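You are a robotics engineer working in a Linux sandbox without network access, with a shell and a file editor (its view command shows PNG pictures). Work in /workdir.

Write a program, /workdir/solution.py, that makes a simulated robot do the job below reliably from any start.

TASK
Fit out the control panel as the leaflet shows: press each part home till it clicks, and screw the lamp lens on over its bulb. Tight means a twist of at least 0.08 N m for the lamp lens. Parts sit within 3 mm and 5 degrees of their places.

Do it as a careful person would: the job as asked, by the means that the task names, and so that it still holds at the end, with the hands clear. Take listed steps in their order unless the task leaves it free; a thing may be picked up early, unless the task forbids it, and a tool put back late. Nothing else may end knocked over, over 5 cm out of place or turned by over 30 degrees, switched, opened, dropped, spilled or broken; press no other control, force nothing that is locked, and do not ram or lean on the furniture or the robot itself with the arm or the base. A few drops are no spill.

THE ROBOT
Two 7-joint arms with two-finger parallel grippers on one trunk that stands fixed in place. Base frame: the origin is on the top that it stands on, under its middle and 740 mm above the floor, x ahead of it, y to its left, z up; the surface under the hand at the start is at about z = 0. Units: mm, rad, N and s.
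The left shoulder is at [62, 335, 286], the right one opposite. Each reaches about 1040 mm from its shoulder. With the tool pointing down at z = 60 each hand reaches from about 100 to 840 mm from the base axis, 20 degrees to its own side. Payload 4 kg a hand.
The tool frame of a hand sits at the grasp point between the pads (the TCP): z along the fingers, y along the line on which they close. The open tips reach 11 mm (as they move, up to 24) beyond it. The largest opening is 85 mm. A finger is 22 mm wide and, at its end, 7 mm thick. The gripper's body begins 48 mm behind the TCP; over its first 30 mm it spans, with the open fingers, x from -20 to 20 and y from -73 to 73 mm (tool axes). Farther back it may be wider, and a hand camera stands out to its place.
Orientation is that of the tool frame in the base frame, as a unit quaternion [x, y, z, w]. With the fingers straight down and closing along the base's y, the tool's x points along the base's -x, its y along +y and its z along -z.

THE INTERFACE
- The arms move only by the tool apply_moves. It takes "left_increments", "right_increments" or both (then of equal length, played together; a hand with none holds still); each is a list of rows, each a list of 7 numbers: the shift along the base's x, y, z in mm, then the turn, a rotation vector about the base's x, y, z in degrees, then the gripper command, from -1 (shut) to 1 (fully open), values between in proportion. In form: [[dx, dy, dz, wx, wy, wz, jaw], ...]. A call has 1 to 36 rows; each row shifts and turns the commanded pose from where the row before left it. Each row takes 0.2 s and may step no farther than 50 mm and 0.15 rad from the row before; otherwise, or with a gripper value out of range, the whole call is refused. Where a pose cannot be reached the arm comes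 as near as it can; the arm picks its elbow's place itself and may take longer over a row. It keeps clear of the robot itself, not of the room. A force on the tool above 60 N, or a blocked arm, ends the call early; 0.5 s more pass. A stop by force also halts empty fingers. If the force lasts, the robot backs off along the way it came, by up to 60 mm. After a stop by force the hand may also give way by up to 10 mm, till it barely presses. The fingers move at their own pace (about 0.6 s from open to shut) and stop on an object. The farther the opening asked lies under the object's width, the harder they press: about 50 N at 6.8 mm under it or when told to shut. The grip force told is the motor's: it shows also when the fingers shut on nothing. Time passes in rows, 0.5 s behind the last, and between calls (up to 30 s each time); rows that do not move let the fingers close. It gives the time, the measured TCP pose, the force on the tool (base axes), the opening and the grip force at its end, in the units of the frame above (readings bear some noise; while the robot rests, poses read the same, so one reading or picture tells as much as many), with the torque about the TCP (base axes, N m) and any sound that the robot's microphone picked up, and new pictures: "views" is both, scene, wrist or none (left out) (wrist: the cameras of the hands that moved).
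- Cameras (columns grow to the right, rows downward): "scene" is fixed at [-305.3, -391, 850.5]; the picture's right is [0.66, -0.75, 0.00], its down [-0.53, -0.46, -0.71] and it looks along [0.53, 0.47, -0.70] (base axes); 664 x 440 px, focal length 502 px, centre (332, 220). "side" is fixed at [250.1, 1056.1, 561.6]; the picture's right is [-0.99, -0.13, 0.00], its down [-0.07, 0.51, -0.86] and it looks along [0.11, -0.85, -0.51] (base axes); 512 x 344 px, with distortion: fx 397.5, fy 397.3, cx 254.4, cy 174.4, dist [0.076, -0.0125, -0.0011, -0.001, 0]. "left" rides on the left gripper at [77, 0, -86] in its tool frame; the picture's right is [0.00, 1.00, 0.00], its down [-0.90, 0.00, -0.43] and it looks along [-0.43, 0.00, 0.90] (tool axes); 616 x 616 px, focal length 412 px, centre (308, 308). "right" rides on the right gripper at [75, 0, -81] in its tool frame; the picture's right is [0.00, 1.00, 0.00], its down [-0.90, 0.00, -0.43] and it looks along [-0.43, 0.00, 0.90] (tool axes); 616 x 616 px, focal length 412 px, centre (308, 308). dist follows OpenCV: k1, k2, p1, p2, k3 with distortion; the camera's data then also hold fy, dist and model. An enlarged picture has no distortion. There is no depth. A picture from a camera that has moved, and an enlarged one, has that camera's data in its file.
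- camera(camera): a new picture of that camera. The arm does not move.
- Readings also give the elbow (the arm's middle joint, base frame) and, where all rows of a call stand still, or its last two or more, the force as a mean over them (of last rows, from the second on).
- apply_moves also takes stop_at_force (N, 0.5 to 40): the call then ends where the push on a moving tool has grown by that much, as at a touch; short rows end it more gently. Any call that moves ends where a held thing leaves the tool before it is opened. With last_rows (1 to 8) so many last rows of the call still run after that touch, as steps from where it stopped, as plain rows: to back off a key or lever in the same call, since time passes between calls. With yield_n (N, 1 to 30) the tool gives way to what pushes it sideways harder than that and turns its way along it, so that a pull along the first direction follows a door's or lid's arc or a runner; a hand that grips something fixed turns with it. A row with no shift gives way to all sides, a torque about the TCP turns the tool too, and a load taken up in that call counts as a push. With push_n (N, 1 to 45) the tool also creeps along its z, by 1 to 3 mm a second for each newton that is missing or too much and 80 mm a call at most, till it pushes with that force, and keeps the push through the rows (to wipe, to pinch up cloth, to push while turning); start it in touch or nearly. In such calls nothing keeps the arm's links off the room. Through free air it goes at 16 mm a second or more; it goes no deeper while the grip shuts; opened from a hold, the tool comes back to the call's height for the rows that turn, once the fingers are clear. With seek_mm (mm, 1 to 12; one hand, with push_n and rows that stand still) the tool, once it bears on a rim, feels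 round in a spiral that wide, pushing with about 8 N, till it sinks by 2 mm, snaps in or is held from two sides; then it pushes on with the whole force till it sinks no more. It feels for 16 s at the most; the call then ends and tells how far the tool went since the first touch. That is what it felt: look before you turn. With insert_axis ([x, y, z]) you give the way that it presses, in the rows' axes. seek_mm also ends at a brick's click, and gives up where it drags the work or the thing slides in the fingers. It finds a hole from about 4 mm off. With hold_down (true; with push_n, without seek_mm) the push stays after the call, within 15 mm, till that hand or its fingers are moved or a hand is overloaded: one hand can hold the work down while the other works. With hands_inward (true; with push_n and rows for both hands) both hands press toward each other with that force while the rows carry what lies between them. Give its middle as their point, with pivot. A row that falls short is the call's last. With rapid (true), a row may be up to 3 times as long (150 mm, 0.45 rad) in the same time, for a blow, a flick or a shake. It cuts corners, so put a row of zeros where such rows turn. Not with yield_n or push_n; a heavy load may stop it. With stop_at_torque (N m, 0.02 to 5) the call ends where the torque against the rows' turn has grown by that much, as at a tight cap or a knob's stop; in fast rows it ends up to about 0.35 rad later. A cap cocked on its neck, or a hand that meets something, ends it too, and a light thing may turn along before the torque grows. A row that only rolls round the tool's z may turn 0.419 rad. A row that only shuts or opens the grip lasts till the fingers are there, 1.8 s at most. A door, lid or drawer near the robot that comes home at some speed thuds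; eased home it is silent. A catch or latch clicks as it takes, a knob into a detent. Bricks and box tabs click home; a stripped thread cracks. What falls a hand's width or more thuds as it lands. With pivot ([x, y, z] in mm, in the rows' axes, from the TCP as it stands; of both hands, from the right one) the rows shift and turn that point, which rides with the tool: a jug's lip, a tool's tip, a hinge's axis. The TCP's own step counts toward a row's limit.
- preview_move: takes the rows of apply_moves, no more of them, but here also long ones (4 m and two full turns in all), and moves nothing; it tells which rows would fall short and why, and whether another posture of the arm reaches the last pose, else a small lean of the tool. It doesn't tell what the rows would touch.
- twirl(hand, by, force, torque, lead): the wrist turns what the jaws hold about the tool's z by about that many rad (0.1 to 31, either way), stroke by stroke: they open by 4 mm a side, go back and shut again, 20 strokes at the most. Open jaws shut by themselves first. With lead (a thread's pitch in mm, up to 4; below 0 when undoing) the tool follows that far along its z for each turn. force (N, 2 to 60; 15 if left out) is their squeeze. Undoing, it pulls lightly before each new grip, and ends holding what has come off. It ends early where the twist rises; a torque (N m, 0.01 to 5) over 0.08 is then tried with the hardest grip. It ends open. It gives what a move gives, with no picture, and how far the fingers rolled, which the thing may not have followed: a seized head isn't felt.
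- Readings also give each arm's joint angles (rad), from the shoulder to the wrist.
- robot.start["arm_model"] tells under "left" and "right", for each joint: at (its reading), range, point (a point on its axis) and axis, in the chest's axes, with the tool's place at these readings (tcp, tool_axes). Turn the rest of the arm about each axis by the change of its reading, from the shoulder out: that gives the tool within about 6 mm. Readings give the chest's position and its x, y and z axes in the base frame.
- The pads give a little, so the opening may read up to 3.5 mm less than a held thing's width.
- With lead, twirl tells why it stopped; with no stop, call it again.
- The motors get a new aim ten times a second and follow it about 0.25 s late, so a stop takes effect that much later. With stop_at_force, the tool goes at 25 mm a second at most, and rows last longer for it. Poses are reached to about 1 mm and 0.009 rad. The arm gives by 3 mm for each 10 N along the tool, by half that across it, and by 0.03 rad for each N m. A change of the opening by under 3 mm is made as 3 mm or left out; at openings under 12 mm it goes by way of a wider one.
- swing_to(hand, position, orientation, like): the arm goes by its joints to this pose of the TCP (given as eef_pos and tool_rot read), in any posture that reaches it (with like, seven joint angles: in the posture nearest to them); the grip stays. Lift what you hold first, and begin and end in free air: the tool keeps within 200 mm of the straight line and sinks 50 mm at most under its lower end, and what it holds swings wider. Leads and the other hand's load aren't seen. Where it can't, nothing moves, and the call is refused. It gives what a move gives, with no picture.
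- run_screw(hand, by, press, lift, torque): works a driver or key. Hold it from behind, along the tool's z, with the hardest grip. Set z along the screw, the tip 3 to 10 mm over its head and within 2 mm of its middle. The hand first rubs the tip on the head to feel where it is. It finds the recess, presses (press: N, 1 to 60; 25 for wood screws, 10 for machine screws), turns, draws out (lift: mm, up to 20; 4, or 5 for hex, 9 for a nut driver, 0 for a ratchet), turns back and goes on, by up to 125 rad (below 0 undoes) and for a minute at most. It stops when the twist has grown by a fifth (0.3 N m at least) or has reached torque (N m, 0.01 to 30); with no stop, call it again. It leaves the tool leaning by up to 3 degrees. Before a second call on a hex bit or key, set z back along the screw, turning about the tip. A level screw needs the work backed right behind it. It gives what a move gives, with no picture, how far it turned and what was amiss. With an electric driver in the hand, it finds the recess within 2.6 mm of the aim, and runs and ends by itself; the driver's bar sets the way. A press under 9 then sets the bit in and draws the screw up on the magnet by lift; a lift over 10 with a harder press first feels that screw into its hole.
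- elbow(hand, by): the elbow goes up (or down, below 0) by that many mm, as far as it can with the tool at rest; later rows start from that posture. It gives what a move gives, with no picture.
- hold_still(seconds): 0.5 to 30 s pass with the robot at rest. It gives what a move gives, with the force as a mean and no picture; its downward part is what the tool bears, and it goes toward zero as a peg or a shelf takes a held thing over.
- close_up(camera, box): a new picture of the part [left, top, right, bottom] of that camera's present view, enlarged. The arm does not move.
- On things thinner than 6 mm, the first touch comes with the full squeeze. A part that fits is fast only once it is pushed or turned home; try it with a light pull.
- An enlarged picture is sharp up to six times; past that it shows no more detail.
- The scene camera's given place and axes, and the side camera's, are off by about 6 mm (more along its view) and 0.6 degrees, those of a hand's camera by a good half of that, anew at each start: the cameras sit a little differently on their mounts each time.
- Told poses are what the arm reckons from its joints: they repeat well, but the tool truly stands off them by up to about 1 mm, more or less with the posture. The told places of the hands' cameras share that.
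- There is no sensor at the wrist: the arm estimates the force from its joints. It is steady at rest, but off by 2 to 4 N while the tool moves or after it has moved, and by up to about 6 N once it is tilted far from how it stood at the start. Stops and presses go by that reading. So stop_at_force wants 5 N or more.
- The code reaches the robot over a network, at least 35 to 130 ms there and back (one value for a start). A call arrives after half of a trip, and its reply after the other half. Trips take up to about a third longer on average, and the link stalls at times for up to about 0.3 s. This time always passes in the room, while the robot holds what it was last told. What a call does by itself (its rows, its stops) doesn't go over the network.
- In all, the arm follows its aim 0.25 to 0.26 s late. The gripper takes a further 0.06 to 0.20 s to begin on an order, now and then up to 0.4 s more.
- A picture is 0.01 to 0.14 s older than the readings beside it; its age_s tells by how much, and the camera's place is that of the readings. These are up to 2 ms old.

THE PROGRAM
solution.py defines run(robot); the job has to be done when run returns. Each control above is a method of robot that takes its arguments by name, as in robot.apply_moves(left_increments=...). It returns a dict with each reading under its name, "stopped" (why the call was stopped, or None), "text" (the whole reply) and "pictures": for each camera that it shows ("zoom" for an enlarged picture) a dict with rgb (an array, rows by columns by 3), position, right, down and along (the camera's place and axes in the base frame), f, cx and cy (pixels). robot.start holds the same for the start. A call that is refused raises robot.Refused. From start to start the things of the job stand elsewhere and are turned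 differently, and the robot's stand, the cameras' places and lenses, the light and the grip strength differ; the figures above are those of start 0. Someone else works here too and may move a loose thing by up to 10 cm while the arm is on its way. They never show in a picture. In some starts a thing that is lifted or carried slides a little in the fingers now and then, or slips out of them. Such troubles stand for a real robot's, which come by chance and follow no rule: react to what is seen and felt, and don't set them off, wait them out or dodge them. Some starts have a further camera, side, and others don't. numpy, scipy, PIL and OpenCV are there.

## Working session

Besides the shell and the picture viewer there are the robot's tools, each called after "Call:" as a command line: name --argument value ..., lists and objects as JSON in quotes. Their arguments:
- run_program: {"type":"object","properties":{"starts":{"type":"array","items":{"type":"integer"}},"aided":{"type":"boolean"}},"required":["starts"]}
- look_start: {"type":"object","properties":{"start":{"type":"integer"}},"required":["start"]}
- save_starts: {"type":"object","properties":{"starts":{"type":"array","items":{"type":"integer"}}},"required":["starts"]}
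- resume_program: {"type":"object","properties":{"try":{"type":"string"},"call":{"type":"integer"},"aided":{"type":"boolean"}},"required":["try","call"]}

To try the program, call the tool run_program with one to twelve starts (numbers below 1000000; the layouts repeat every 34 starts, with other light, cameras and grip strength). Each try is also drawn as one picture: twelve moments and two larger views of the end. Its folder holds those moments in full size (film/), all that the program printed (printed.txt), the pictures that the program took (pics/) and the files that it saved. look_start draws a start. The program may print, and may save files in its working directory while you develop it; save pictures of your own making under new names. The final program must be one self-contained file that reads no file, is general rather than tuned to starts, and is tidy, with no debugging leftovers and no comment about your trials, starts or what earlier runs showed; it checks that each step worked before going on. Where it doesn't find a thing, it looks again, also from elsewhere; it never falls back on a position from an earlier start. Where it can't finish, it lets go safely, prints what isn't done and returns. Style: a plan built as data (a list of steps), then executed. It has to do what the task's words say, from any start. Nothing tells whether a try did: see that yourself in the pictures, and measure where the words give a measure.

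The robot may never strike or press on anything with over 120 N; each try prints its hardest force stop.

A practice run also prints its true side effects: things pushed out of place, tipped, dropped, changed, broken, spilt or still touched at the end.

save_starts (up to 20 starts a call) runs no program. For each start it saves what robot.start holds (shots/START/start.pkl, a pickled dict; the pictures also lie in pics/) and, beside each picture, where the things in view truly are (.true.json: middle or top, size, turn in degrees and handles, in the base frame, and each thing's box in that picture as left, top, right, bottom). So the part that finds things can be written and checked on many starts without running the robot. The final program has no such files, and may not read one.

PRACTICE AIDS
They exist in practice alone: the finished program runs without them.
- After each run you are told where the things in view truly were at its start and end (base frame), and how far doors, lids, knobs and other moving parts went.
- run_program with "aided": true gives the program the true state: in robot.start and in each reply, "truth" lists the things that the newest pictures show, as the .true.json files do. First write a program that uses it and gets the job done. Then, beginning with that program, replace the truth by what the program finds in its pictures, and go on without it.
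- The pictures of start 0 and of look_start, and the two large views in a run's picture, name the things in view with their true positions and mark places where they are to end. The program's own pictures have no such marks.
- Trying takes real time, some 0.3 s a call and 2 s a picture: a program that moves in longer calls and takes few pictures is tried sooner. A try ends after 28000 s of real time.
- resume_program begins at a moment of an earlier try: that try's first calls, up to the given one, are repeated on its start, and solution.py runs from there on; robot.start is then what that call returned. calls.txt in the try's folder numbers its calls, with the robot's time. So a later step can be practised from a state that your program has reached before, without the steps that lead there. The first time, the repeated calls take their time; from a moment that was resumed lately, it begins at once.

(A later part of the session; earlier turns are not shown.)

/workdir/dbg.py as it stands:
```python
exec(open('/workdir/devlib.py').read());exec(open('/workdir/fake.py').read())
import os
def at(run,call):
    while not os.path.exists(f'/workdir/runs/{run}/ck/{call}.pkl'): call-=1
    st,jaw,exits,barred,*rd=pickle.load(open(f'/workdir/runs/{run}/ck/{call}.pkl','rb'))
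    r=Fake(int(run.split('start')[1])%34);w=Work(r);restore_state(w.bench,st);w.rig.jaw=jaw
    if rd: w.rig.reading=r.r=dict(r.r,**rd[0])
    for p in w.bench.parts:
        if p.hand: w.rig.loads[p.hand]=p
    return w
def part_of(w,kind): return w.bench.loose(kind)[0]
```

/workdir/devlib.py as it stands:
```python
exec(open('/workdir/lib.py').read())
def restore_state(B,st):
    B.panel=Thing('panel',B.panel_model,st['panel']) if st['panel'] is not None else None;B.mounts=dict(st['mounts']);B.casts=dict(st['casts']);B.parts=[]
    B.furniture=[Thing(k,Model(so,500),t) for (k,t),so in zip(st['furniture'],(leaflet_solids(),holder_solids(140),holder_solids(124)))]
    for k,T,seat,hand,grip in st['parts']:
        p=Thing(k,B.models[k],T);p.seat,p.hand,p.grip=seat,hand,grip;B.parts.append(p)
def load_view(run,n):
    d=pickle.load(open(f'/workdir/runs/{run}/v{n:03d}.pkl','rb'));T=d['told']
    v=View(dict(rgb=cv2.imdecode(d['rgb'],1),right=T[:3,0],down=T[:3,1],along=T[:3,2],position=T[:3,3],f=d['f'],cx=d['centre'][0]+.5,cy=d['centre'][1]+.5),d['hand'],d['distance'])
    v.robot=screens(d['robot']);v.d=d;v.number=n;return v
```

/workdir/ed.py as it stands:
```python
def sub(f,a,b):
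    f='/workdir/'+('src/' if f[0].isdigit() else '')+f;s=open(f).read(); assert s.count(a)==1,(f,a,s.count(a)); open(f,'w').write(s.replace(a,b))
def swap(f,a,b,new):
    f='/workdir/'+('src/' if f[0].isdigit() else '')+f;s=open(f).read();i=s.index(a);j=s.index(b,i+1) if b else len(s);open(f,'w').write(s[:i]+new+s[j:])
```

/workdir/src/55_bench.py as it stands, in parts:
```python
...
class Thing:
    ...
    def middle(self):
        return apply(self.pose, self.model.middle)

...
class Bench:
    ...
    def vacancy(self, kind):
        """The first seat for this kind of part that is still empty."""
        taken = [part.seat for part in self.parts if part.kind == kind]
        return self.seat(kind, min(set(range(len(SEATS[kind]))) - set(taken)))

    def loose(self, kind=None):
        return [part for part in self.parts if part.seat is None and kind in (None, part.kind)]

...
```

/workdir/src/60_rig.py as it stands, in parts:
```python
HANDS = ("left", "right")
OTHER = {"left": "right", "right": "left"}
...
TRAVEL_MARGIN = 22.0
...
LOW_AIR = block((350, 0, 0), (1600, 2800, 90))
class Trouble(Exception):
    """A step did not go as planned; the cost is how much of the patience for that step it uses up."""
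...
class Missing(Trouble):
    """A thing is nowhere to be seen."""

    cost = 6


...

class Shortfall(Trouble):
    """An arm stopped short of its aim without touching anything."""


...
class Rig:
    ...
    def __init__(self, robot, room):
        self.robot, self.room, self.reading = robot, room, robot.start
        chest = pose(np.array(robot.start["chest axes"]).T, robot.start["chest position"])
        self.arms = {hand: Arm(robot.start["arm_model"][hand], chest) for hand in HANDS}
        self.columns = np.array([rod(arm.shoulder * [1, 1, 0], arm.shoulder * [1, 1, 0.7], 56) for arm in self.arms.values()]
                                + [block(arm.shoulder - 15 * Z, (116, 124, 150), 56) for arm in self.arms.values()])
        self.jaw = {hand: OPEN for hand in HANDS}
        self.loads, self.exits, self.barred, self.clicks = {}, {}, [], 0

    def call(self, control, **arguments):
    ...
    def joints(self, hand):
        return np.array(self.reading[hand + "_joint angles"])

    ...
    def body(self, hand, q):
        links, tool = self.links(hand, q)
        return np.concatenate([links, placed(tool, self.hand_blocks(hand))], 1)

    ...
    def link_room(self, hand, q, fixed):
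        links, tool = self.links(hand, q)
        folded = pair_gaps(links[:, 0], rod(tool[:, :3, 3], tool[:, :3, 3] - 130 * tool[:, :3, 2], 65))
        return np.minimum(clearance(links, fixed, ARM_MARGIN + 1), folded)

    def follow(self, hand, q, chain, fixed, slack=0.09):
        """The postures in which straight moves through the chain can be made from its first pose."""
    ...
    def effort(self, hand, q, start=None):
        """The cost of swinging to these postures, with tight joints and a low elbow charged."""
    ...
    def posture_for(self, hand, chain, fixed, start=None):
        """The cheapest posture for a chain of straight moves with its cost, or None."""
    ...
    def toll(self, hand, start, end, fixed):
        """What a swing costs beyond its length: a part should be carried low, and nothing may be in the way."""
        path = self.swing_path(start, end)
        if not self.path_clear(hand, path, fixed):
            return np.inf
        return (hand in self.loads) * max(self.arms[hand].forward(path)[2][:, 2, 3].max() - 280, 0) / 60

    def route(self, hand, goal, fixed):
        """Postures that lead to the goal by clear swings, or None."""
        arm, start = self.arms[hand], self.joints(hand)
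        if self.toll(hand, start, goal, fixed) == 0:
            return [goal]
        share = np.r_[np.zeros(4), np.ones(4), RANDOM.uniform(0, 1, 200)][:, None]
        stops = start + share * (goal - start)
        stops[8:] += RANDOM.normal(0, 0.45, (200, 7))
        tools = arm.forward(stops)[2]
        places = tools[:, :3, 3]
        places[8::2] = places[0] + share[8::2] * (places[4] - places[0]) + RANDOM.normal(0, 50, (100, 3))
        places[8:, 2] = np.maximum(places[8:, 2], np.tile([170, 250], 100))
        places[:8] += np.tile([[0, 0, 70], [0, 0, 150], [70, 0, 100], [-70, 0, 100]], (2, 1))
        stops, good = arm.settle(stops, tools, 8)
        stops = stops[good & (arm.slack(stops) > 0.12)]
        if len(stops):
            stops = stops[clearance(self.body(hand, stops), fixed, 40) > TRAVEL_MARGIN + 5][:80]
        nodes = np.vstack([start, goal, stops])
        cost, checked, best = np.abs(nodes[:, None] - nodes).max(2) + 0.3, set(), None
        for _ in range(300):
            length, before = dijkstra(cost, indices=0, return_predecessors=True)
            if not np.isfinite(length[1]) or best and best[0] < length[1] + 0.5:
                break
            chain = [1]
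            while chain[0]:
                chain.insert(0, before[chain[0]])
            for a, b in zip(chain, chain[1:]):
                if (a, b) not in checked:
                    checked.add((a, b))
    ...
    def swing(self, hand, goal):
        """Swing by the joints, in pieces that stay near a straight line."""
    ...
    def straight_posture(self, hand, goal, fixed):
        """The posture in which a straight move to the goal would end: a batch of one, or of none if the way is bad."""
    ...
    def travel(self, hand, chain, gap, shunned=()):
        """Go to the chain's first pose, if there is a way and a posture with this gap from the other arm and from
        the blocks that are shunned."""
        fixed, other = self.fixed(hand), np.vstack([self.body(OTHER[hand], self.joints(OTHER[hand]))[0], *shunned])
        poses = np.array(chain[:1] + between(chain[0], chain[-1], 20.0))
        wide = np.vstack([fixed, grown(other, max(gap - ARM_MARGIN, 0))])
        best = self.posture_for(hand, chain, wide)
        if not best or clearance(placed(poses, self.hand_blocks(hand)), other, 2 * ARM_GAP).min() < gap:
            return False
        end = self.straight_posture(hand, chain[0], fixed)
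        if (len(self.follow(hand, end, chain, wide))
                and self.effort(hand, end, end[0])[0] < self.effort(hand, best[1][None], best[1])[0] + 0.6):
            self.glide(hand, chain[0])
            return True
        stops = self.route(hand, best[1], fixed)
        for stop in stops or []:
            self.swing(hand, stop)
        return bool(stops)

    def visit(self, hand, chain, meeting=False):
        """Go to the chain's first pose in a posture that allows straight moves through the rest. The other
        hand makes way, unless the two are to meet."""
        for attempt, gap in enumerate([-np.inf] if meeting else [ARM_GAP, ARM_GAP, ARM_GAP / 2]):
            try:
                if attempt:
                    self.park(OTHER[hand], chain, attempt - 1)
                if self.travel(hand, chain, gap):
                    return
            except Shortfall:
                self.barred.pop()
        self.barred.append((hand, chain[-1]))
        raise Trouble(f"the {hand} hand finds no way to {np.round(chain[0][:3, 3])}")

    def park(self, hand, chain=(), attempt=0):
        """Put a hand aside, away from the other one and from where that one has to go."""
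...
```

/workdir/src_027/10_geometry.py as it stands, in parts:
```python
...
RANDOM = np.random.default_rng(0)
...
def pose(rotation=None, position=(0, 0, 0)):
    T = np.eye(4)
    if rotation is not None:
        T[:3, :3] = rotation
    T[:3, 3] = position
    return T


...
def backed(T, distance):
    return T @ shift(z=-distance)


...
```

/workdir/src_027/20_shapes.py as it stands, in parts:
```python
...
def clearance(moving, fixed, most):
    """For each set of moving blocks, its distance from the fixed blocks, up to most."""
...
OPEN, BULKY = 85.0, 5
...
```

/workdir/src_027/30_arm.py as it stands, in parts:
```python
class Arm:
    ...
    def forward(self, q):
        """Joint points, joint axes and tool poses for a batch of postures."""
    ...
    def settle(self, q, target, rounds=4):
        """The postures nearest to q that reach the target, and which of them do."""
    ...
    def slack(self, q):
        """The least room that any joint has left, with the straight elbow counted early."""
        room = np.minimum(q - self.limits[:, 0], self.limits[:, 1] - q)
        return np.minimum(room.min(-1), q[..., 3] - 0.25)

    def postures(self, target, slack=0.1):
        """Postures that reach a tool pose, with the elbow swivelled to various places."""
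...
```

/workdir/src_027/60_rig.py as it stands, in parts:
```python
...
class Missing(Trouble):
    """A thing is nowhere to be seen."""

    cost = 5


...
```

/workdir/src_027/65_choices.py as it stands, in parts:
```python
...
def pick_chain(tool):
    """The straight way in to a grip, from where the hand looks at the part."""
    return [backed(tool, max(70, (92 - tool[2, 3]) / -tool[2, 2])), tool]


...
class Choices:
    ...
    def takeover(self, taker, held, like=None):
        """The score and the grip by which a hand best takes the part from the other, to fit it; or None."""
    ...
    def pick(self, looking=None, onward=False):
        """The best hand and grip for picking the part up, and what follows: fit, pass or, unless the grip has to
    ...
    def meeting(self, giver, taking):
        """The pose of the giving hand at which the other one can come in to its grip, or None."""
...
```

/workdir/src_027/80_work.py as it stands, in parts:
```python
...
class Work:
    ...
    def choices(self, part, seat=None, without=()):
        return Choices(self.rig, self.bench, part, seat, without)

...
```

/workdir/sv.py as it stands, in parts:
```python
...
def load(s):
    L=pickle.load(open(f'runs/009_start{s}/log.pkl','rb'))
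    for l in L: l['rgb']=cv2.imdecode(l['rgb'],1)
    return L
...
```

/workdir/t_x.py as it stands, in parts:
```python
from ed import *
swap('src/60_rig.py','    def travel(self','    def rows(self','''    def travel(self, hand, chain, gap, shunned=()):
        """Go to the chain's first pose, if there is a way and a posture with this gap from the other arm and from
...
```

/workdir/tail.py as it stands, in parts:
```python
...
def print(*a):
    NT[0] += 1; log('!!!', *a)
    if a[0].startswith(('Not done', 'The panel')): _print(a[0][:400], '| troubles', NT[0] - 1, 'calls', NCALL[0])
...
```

```bash
cd /workdir && cat src/30_arm.py | sed -n 1,82p; cat > t_route.py <<'E'
exec(open('/workdir/dbg.py').read())
CASES=[('034_start2034',257,'timer',None),('034_start2034',265,'timer',None),('034_start2034',352,'relay',(394,-110)),('027_start119',618,'red button',None),('027_start118',244,'fuse',None)]
class Got(Exception): pass
for run,call,kind,near in CASES:
    w=at(run,call); rig=w.rig
    c=call
    while not os.path.exists(f'/workdir/runs/{run}/ck/{c}.pkl'): c-=1
    rig.barred=pickle.load(open(f'/workdir/runs/{run}/ck/{c}.pkl','rb'))[3]
    parts=w.bench.loose(kind); part=min(parts,key=lambda p:np.linalg.norm(p.middle[:2]-near) if near else not p.hand)
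    ch=w.choices(part,w.bench.vacancy(kind))
    if part.hand:
        hand=part.hand; m=ch.meeting(hand,ch.takeover(OTHER[hand],part.grip)[1]); chain=[m,backed(m,70)]
    else:
        hand,grip,way=ch.pick(); chain=pick_chain(part.pose@grip['pose'])
    rig.park(OTHER[hand],chain)
    fixed=rig.fixed(hand); best=rig.posture_for(hand,chain,fixed)
    print(run,call,hand,chain[0][:3,3],'start',rig.joints(hand),'goal',best and best[1])
    if best:
        t=time.time(); r=[rig.route(hand,best[1],fixed) for _ in range(4)]
        print('   ',[x and len(x) for x in r],(time.time()-t)/4,'room',clearance(rig.body(hand,np.array([rig.joints(hand),best[1]])),np.vstack([fixed,LOW_AIR]),60))
E
python3 t_route.py
```

```text
class Arm:
    """Kinematics of one arm, from the model that the robot tells."""

    def __init__(self, model, chest):
        unwound, points, axes = chest, [], []
        for point, axis, angle in zip(model["point"], model["axis"], model["at"]):
            points.append(apply(unwound, point))
            axes.append(unwound[:3, :3] @ unit(axis))
            back = Rotation.from_rotvec(-unit(axis) * angle).as_matrix()
            unwound = unwound @ pose(back, point - back @ point)
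        self.points, self.axes = np.array(points), np.array(axes)
        self.tool = unwound @ pose(np.array(model["tool_axes"]).T, model["tcp"])
        self.limits = np.array(model["range"], float)
        self.signs = np.sign((self.axes * [Z, Y, Z, Y, Z, Y, Z]).sum(1))
        self.shoulder = np.r_[self.points[0, :2], self.points[1, 2]]
        self.cross = np.array([np.cross(np.eye(3), axis) for axis in self.axes])

    def forward(self, q):
        """Joint points, joint axes and tool poses for a batch of postures."""
        q = np.atleast_2d(q)
        R, t = np.tile(np.eye(3), (len(q), 1, 1)), np.zeros((len(q), 3))
        points, axes = np.empty((len(q), 7, 3)), np.empty((len(q), 7, 3))
        sin, cos = np.sin(q)[..., None, None], np.cos(q)[..., None, None]
        turns = np.eye(3) + sin * self.cross + (1 - cos) * (self.cross @ self.cross)
        for i in range(7):
            points[:, i] = R @ self.points[i] + t
            axes[:, i] = R @ self.axes[i]
            R = R @ turns[:, i]
            t = points[:, i] - R @ self.points[i]
        tool = np.tile(np.eye(4), (len(q), 1, 1))
        tool[:, :3, :3] = R @ self.tool[:3, :3]
        tool[:, :3, 3] = R @ self.tool[:3, 3] + t
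        return points, axes, tool

    def settle(self, q, target, rounds=4):
        """The postures nearest to q that reach the target, and which of them do."""
        q = np.array(q, float, ndmin=2)
        for k in range(rounds + 1):
            points, axes, tool = self.forward(q)
            twist = Rotation.from_matrix(target[..., :3, :3] @ tool[:, :3, :3].swapaxes(1, 2)).as_rotvec()
            error = np.hstack([target[..., :3, 3] - tool[:, :3, 3], 300 * twist])
            if k == rounds:
                return q, np.abs(error).max(1) < 1.0
            J = np.concatenate([np.cross(axes, tool[:, None, :3, 3] - points), 300 * axes], 2)
            q += (J @ np.linalg.solve(J.swapaxes(1, 2) @ J + 25 * np.eye(6), error[..., None]))[..., 0]

    def slack(self, q):
        """The least room that any joint has left, with the straight elbow counted early."""
        room = np.minimum(q - self.limits[:, 0], self.limits[:, 1] - q)
        return np.minimum(room.min(-1), q[..., 3] - 0.25)

    def postures(self, target, slack=0.1):
        """Postures that reach a tool pose, with the elbow swivelled to various places."""
        upper, fore = self.points[3, 2] - self.points[1, 2], self.points[5, 2] - self.points[3, 2]
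        wrist = target[:3, 3] - target[:3, 2] * (self.tool[2, 3] - self.points[5, 2])
        span = np.linalg.norm(wrist - self.shoulder)
        if not 235 < span < upper + fore - 3:
            return np.empty((0, 7))
        along = unit(wrist - self.shoulder)
        up = unit(Z - along * along[2] - 1e-3 * X)
        swivel = np.radians(np.arange(-90, 91, 15))[:, None]
        side = up * np.cos(swivel) + np.cross(along, up) * np.sin(swivel)
        lift = math.acos((upper ** 2 + span ** 2 - fore ** 2) / (2 * upper * span))
        bend = math.acos((span ** 2 - upper ** 2 - fore ** 2) / (2 * upper * fore))
        link, hinge = along * math.cos(lift) + side * math.sin(lift), np.cross(side, along)
        shoulder = np.stack([np.cross(hinge, link), hinge, link], 2)
        hand = (shoulder @ turn(Y, math.degrees(bend))).swapaxes(1, 2) @ target[:3, :3] @ self.tool[:3, :3].T
        q = np.array([np.column_stack([a, np.full(len(a), bend), b])
                      for a in self.ball_angles(shoulder) for b in self.ball_angles(hand)])
        q = q.reshape(-1, 7) * self.signs
        q = q[self.slack(q) > slack - 0.06]
        if len(q):
            q, reached = self.settle(q, target)
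            q = q[reached & (self.slack(q) > slack)]
        return q

    @staticmethod
    def ball_angles(R):
        """Both sets of z, y, z angles of these rotations."""
        return [np.column_stack([np.arctan2(s * R[:, 1, 2], s * R[:, 0, 2]),
                                 s * np.arccos(np.clip(R[:, 2, 2], -1, 1)),
                                 np.arctan2(s * R[:, 2, 1], -s * R[:, 2, 0])]) for s in (1, -1)]
034_start2034 257 left [ -75.22 -153.49   92.  ] start [-1.3   0.67 -0.81  2.1  -0.25  0.98 -0.89] goal [-0.45 -1.08 -2.53  1.6   0.61  0.93 -2.25]
    [None, None, None, None] 1.7661024332046509 room [26.44 27.8 ]
034_start2034 265 left [  20.67 -206.44  103.79] start [-2.06  0.1   0.04  1.39 -0.01  1.65 -1.04] goal [-2.02 -1.09  1.87  1.61  1.31  1.42 -2.13]
    [None, None, None, None] 1.0343731045722961 room [28.92 12.86]
034_start2034 352 left [ 364.46 -154.3    95.12] start [-1.97  0.17  0.95  1.37 -0.14  1.67  1.33] goal [-2.13 -1.24  2.59  0.66  0.82  1.84  2.05]
    [None, None, 4, 4] 1.5830288529396057 room [28.47 13.54]
027_start119 618 right [ 400. -225.  115.] start [ 2.31  0.99 -0.61  1.98  0.75  1.52  2.91] goal [-0.38  0.92  0.    1.85  2.32 -1.37  2.26]
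    [None, None, None, None] 0.7186825275421143 room [20.57 27.66]
027_start118 244 right [260. 300. 115.] start [ 1.24  1.26 -1.36  1.25  1.17  1.65  2.91] goal [ 0.46  1.18 -1.22  1.79  1.96  0.58  2.1 ]
    [3, None, 3, 2] 0.2102576494216919 room [18.3  28.06]
```

```bash
cd /workdir && cat > /tmp/e.py <<'E'
from ed import *
swap('60_rig.py','    def route(self','        cost, checked, best','''    def waypoints(self, hand, start, goal, fixed, stray):
        """Clear postures just above both ends of a swing, and some that stray from it by chance."""
        arm, share = self.arms[hand], np.r_[np.zeros(4), np.ones(4), np.clip(RANDOM.uniform(-stray, 1 + stray, 300), 0, 1)][:, None]
        stops = start + share * (goal - start)
        stops[8:] += RANDOM.normal(0, 0.45, (300, 7)) * RANDOM.uniform(1 - stray, 1 + stray, (300, 1))
        tools = arm.forward(stops)[2]
        places = tools[:, :3, 3]
        places[8::2] = places[0] + share[8::2] * (places[4] - places[0]) + RANDOM.normal(0, 50, (150, 3))
        places[8:, 2] = np.maximum(places[8:, 2], np.tile([170, 250], 150) + RANDOM.uniform(0, 250 * stray, 300))
        places[:8] += np.tile([[0, 0, 70], [0, 0, 150], [70, 0, 100], [-70, 0, 100]], (2, 1))
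        stops, good = arm.settle(stops, tools, 8)
        stops = stops[good & (arm.slack(stops) > 0.12)]
        return stops[clearance(self.body(hand, stops), fixed, 40) > TRAVEL_MARGIN + 5] if len(stops) else stops

    def route(self, hand, goal, fixed, stray=0.0):
        """Postures that lead to the goal by clear swings, or None."""
        start = self.joints(hand)
        if self.toll(hand, start, goal, fixed) == 0:
            return [goal]
        nodes = np.vstack([start, goal, self.waypoints(hand, start, goal, fixed, stray)[:round(80 + 100 * stray)]])
''')
sub('60_rig.py','        for _ in range(300):\n            length','        for _ in range(round(300 + 1500 * stray)):\n            length')
sub('60_rig.py','stops = self.route(hand, best[1], fixed)\n','stops = self.route(hand, best[1], fixed) or self.route(hand, best[1], fixed, 0.8)\n')
E
PYTHONPATH=. python3 /tmp/e.py; sed -i 's/t=time.time(); r=\[rig.route(hand,best\[1\],fixed) for _ in range(4)\]/t=time.time(); r=[rig.route(hand,best[1],fixed,s) for s in (0,0,.4,.4,.4,.4,.8,.8,.8,.8)]/' t_route.py; python3 t_route.py
```

```text
034_start2034 257 left [ -75.22 -153.49   92.  ] start [-1.3   0.67 -0.81  2.1  -0.25  0.98 -0.89] goal [-0.45 -1.08 -2.53  1.6   0.61  0.93 -2.25]
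    [None, None, None, None, None, None, None, 3, None, None] 11.526250123977661 room [26.44 27.8 ]
034_start2034 265 left [  20.67 -206.44  103.79] start [-2.06  0.1   0.04  1.39 -0.01  1.65 -1.04] goal [-2.02 -1.09  1.87  1.61  1.31  1.42 -2.13]
    [None, None, None, None, None, None, None, 4, None, None] 6.178476572036743 room [28.92 12.86]
034_start2034 352 left [ 364.46 -154.3    95.12] start [-1.97  0.17  0.95  1.37 -0.14  1.67  1.33] goal [-2.13 -1.24  2.59  0.66  0.82  1.84  2.05]
    [3, None, 5, 4, None, None, 3, None, None, None] 5.675316870212555 room [28.47 13.54]
027_start119 618 right [ 400. -225.  115.] start [ 2.31  0.99 -0.61  1.98  0.75  1.52  2.91] goal [-0.38  0.92  0.    1.85  2.32 -1.37  2.26]
    [None, None, None, None, None, None, None, None, None, None] 7.800769090652466 room [20.57 27.66]
027_start118 244 right [260. 300. 115.] start [ 1.24  1.26 -1.36  1.25  1.17  1.65  2.91] goal [ 0.46  1.18 -1.22  1.79  1.96  0.58  2.1 ]
    [None, None, None, 2, None, 2, None, None, None, 3] 0.6832398176193237 room [18.3  28.06]
```

```bash
cd /workdir && python3 - <<'E'
s=open('src/60_rig.py').read(); o=open('src_027/60_rig.py').read()
o=o.replace('    cost = 5\n','    cost = 6\n'); open('src/60_rig.py','w').write(o)
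E
cat > /tmp/e.py <<'E'
from ed import *
sub('60_rig.py','''        self.jaw = {hand: OPEN for hand in HANDS}
''','''        self.jaw = {hand: OPEN for hand in HANDS}
        self.trails = {hand: collections.deque(maxlen=16) for hand in HANDS}
''')
sub('60_rig.py','nodes = np.vstack([start, goal, stops])','nodes = np.vstack([start, goal, stops, *self.trails[hand]])')
sub('60_rig.py','"""Postures that lead to the goal by clear swings, or None."""','"""Postures that lead to the goal by clear swings, chosen from random ones and the arm\'s trail; or None."""')
sub('60_rig.py','''        end = self.straight_posture(hand, chain[0], fixed)
''','''        self.trails[hand].append(self.joints(hand))
        end = self.straight_posture(hand, chain[0], fixed)
''')
sub('60_rig.py','''        stops = self.route(hand, best[1], fixed)
        for stop in stops or []:
            self.swing(hand, stop)
        return bool(stops)
''','''        if not (stops := self.route(hand, best[1], fixed)):
            self.trails[hand].pop()
            return False
        self.trails[hand].extend(stops[:-1])
        for stop in stops:
            self.swing(hand, stop)
        return True
''')
sub('60_rig.py','''class Shortfall(Trouble):''','''class Impasse(Trouble):
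    """No clear way was found for an arm."""

    cost = 0.5


class Shortfall(Trouble):''')
sub('60_rig.py','raise Trouble(f"the {hand} hand finds no way','raise Impasse(f"the {hand} hand finds no way')
E
PYTHONPATH=. python3 /tmp/e.py; python3 - <<'E'
s=open('t_route.py').read()
s=s.replace("rig.route(hand,best[1],fixed,s) for s in (0,0,.4,.4,.4,.4,.8,.8,.8,.8)","rig.route(hand,best[1],fixed) for s in range(4)")
s=s.replace("    rig.park(OTHER","""    for c in range(call-25,call):
        f=f'/workdir/runs/{run}/ck/{c}.pkl'
        if os.path.exists(f):
            rd=pickle.load(open(f,'rb'))[4]; q=np.array(rd[hand+'_joint angles'])
            if rd[hand+'_eef_pos'][2]>85 and (not rig.trails[hand] or np.abs(q-rig.trails[hand][-1]).max()>.02): rig.trails[hand].append(q)
    rig.park(OTHER""")
open('t_route.py','w').write(s)
E
python3 t_route.py
```

```text
034_start2034 257 left [ -75.22 -153.49   92.  ] start [-1.3   0.67 -0.81  2.1  -0.25  0.98 -0.89] goal [-0.45 -1.08 -2.53  1.6   0.61  0.93 -2.25]
    [None, None, None, None] 1.7643845677375793 room [26.44 27.8 ]
034_start2034 265 left [  20.67 -206.44  103.79] start [-2.06  0.1   0.04  1.39 -0.01  1.65 -1.04] goal [-2.02 -1.09  1.87  1.61  1.31  1.42 -2.13]
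    [None, None, None, None] 1.1977320909500122 room [28.92 12.86]
034_start2034 352 left [ 364.46 -154.3    95.12] start [-1.97  0.17  0.95  1.37 -0.14  1.67  1.33] goal [-2.13 -1.24  2.59  0.66  0.82  1.84  2.05]
    [None, None, 4, 4] 1.6899911761283875 room [28.47 13.54]
027_start119 618 right [ 400. -225.  115.] start [ 2.31  0.99 -0.61  1.98  0.75  1.52  2.91] goal [-0.38  0.92  0.    1.85  2.32 -1.37  2.26]
    [3, 3, 3, 3] 1.4482471346855164 room [20.57 27.66]
027_start118 244 right [260. 300. 115.] start [ 1.24  1.26 -1.36  1.25  1.17  1.65  2.91] goal [ 0.46  1.18 -1.22  1.79  1.96  0.58  2.1 ]
    [3, 3, 3, 3] 0.3822048306465149 room [18.3  28.06]
```

```bash
cd /workdir && cat dry.py fake.py; grep -n "RANDOM =" src/*.py; grep -n "press in the timer cpu" -A22 runs/022_start28/log.txt | cut -c1-150
```

```text
"""dry.py S [run/call]: whole job on a kinematic stand-in with vision stubbed out; logs to dry/S/log.txt"""
import sys,os,pickle,glob
S=int(sys.argv[1]);os.makedirs(f'/workdir/dry/{S}',exist_ok=True);os.chdir(f'/workdir/dry/{S}')
for _f in sorted(glob.glob('/workdir/src/*.py'))+['/workdir/tail.py','/workdir/fake.py']: exec(compile(open(_f).read(),_f,'exec'))
checkpoint=lambda rig:None
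class Dry(Fake):
    held={}
    def apply_moves(s,**k):
        s.r=dict(s.r,heard=None,stopped=None);super().apply_moves(**k);w=WORK[0]
        for h in HANDS:
            if h+'_increments' not in k: continue
            if k[h+'_increments'][-1][6]>-1: s.held.pop(h,None)
            elif h not in s.held and GRASP: s.held[h]=GRASP.pop()
            if h in s.held: s.r[h+'_grip_width']=s.held[h]
        if 'push_n' in k: s.r['heard']='snap'
        return s.r
    def twirl(s,hand,**k):
        s.held.pop(hand,None);s.r=dict(s.r,stopped='twist',**{'fingers rolled':18,hand+'_grip_width':43});return s.r
    def swing_to(s,*a,**k): s.r=dict(s.r,heard=None,stopped=None);return super().swing_to(*a,**k)
    def hold_still(s,seconds): s.r=dict(s.r,heard=None,stopped=None);return s.r
GRASP=[];_g=Work.grasp
def grasp(self,part,hand,grip,outer): GRASP[:]=[float(grip['width'])];return _g(self,part,hand,grip,outer)
Work.grasp=grasp
class V:
    number=0
    def __init__(s,T): s.eye=T[:3,3]
Eyes.look=lambda self,hand,*a:V(self.rig.tool(hand))
def _insp(self,part,views): part.pose=self.bench.settled(part,part.pose,part.middle+200*Z)
Work.inspect=_insp
Work.inspect_held=lambda self,part,views:None
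Work.aim=lambda self,part,home:home
Work.sits=lambda self,part,hand:0
Eyes.search=lambda self,kinds:None
def survey(w):
    B=w.bench
    if len(sys.argv)>2: st=pickle.load(open('/workdir/'+sys.argv[2],'rb'));st=st[0] if isinstance(st,tuple) else st;P,F,parts=st['panel'],st['furniture'],[p[:2] for p in st['parts']]
    else: P,_,_,F,parts=pickle.load(open(f'/workdir/found_{S}.pkl','rb'))
    B.panel=Thing('panel',B.panel_model,P)
    B.furniture=[Thing(k,Model(so),t) for (k,t),so in zip(F,(leaflet_solids(),holder_solids(140),holder_solids(124)))]
    B.parts=[Thing(k,B.models[k],tidied(k,T)) for k,T in parts]
    if 'HOOK' in os.environ: exec(open('/workdir/'+os.environ['HOOK']).read(),globals(),dict(B=B,w=w))
Work.survey=survey
r=Dry(S);run(r);_print(S,'sim',round(r.r['clock']),'calls',NCALL[0],'cpu',round(time.process_time()))
"""Kinematic stand-in for the robot, for planner tests only."""
import pickle
class Fake:
    class Refused(Exception): pass
    def __init__(s,n):
        s.start=pickle.load(open(f'/workdir/shots/{n}/start.pkl','rb'));s.r=dict(s.start);s.calls=[]
        s.arms={h:Arm(s.start['arm_model'][h],shift(*s.start['chest position'])) for h in HANDS}
    def put(s,h,q,dt):
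        T=s.arms[h].forward(q)[2][0];s.r=dict(s.r);s.r['clock']+=dt
        s.r[h+'_joint angles']=list(q);s.r[h+'_eef_pos']=list(T[:3,3]);s.r[h+'_tool_rot']=list(Rotation.from_matrix(T[:3,:3]).as_quat());return s.r
    def swing_to(s,hand,position,orientation,like):
        s.calls.append('swing');return s.put(hand,np.array(like),.7+3.1*np.abs(np.array(like)-s.r[hand+'_joint angles']).max())
    def hold_still(s,seconds): return s.r
    def close_up(s,**k): return {'pictures':{'zoom':{}}}
    def apply_moves(s,**k):
        s.calls.append('move')
        for h in HANDS:
            if h+'_increments' in k:
                q=np.array(s.r[h+'_joint angles']);T=s.arms[h].forward(q)[2][0]
                for row in k[h+'_increments']:
                    T=pose(Rotation.from_rotvec(row[3:6],degrees=True).as_matrix()@T[:3,:3],T[:3,3]+row[:3]);q=s.arms[h].settle(q,T)[0][0]
                s.put(h,q,.6+.2*len(k[h+'_increments']));s.r[h+'_grip_width']=(row[6]+1)*42.6
        return s.r
src/10_geometry.py:16:RANDOM = np.random.default_rng(0)
261:===== press in the timer cpu 53 call 251
262- > pick_up timer [  32. -213.   23.] None
263-  [252 440s] apply right d[0. 0. 0.] n1 jaw60  -> [385.4 100.1 135. ] F[1. 0. 1.] w59.7/0  
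264-  [253 443s] apply left d[  0.4 209.4 176.5] n7 jaw63  -> [330.4 559.9 340.3] F[-2.  1. -0.] w62.9/0  
265-  [254 445s] apply left d[-0.4  0.1 -0.3] n1 jaw63  -> [330.2 559.9 340. ] F[-2.  1. -0.] w62.9/0  
266-!!! press in the timer: the right hand finds no way to [ -68. -155.   92.]
267- > pick_up timer [  32. -213.   23.] None
268-  [256 450s] apply left d[0. 0. 0.] n1 jaw60  -> [329.6 560.7 340.1] F[-2.  1.  0.] w59.7/0  
269-  [257 456s] apply right d[ -55.4 -660.   205. ] n18 jaw60  -> [ 329.4 -560.9  340.3] F[ 0. -1. -0.] w59.7/0  
270-  [258 458s] apply right d[ 0.6  0.9 -0.3] n1 jaw60  -> [ 330.2 -560.3  340.4] F[-0. -1. -0.] w59.7/0  
271-!!! press in the timer: the left hand finds no way to [ -68. -155.   92.]
272- > pick_up timer [  32. -213.   23.] None
273-  [260 467s] swing left   -> [204.9 103.4 170.1] F[1. 1. 0.] w59.7/0  
274-  [261 470s] swing left   -> [  23.5 -205.9  106.2] F[-0.  1.  0.] w59.7/0  
275-  view 39 left [  32. -213.   23.]
276-  inspect timer v[39] trust 1.42 share 0.92 moved [-0.   0.  -0.9] turned 2.1 TRUTH off [ 0.3 -0.   0.4] tilt 91/90 
277-  [264 474s] apply left d[-3.3 -1.1 -0.7] n1 jaw60  -> [  20.4 -207.2  106.5] F[-1.  0. -0.] w59.7/0  
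278-  [265 477s] apply left d[ 16.9  -8.5 -67.9] n15 jaw60 {'stop_at_force': 9} -> [  37.  -216.3   38.2] F[-1.  1.  2.] w59.7/0  
279-  [266 479s] apply left d[0. 0. 0.] n1 jaw0  -> [  37.1 -216.3   38.9] F[-2.  1.  1.] w44.0/59  
280-  grasp timer left w44 merit 0.95 fits False slant 16 None
281-  [267 480s] apply left d[-3.6  1.9 14.4] n3 jaw0 {'stop_at_force': 25} -> [  33.7 -214.2   53.5] F[-1.  0. -1.] w44.0/58  
282-  [268 481s] apply left d[-13.2   6.6  52.5] n2 jaw0  -> [  19.9 -208.   105.7] F[-0. -0. -1.] w44.0/58  
283- > pass_over timer [  15. -205.   89.] left
```

```bash
cd /workdir && cat >> t_route.py <<'E'
        q=rig.follow(hand,rig.arms[hand].postures(chain[0],.12),chain,fixed)
        if not any(r):
            for g,e in zip(q,rig.effort(hand,q)): print('      ',g,round(e,1),[bool(rig.route(hand,g,fixed)) for _ in range(2)],rig.link_room(hand,g[None],fixed))
E
python3 t_route.py 2>&1 | head -30; grep -n "start=None\|start)" src/60_rig.py | head; grep -n "posture_for(" src/*.py | wc -l
```

```text
034_start2034 257 left [ -75.22 -153.49   92.  ] start [-1.3   0.67 -0.81  2.1  -0.25  0.98 -0.89] goal [-0.45 -1.08 -2.53  1.6   0.61  0.93 -2.25]
    [None, None, None, None] 1.3285951614379883 room [26.44 27.8 ]
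       [ 2.38  0.99  0.    1.62  1.05  1.26 -2.61] 6.6 [False, False] [19.]
       [ 2.57  1.    0.31  1.63  0.85  1.09 -2.47] 7.3 [False, False] [19.]
       [ 2.74  1.07  0.6   1.63  0.6   0.95 -2.28] 8.0 [False, False] [19.]
       [ 2.87  1.17  0.87  1.64  0.3   0.86 -2.03] 9.6 [False, False] [19.]
       [ 2.38  0.99  0.    1.62 -2.09 -1.26  0.53] 7.1 [False, False] [19.]
       [ 2.57  1.    0.31  1.63 -2.29 -1.09  0.67] 7.9 [False, False] [19.]
       [ 2.74  1.07  0.6   1.64 -2.54 -0.95  0.86] 8.9 [False, False] [19.]
       [ 2.87  1.17  0.87  1.64 -2.84 -0.86  1.11] 10.6 [False, False] [19.]
       [-0.61 -1.01 -2.82  1.61  0.87  1.07 -2.45] 6.3 [False, False] [19.]
       [-0.45 -1.08 -2.53  1.6   0.61  0.93 -2.25] 5.7 [False, False] [19.]
       [-0.32 -1.18 -2.27  1.6   0.3   0.85 -2.01] 6.4 [False, False] [19.]
       [-0.22 -1.31 -2.03  1.6  -0.04  0.83 -1.73] 7.1 [False, False] [19.]
       [-0.16 -1.45 -1.81  1.59 -0.37  0.88 -1.45] 8.0 [False, False] [19.]
       [-0.13 -1.61 -1.6   1.59 -0.66  0.99 -1.23] 8.8 [False, False] [19.]
       [-0.61 -1.01 -2.82  1.61 -2.27 -1.07  0.69] 7.0 [False, False] [19.]
       [-0.45 -1.08 -2.53  1.61 -2.53 -0.93  0.89] 7.1 [False, False] [19.]
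       [-0.32 -1.18 -2.27  1.6  -2.84 -0.85  1.13] 8.9 [False, False] [19.]
       [-0.16 -1.46 -1.81  1.59  2.77 -0.88  1.69] 10.5 [True, False] [19.]
       [-0.13 -1.61 -1.6   1.59  2.48 -1.    1.91] 10.6 [False, False] [19.]
034_start2034 265 left [  20.67 -206.44  103.79] start [-2.06  0.1   0.04  1.39 -0.01  1.65 -1.04] goal [-2.02 -1.09  1.87  1.61  1.31  1.42 -2.13]
    [None, None, None, None] 0.8692387938499451 room [28.92 12.86]
       [ 1.16  1.41 -1.69  1.55  1.62  1.84 -2.19] 7.1 [True, False] [19.]
       [ 1.15  1.26 -1.48  1.55  1.47  1.64 -2.17] 5.5 [False, True] [19.]
       [ 1.18  1.1  -1.26  1.56  1.31  1.43 -2.13] 4.9 [True, True] [19.]
       [ 1.25  0.96 -1.01  1.56  1.13  1.24 -2.05] 4.8 [True, False] [19.]
       [ 1.37  0.83 -0.73  1.56  0.92  1.06 -1.93] 4.8 [True, True] [19.]
       [ 2.44  1.05  1.3   1.61 -0.92  1.08 -0.52] 7.9 [False, False] [19.]
       [ 2.48  1.21  1.52  1.61 -1.11  1.27 -0.4 ] 8.9 [False, False] [19.]
143:    def effort(self, hand, q, start=None):
146:        change = np.abs(q - (self.joints(hand) if start is None else start))
152:    def posture_for(self, hand, chain, fixed, start=None):
159:        cost = self.effort(hand, q, start)
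172:        return np.linspace(start, end, 2 + int(np.abs(end - start).max() / 0.04))
187:        stops = start + share * (goal - start)
230:                if np.abs(goal - start).max() < 0.5:
6
```

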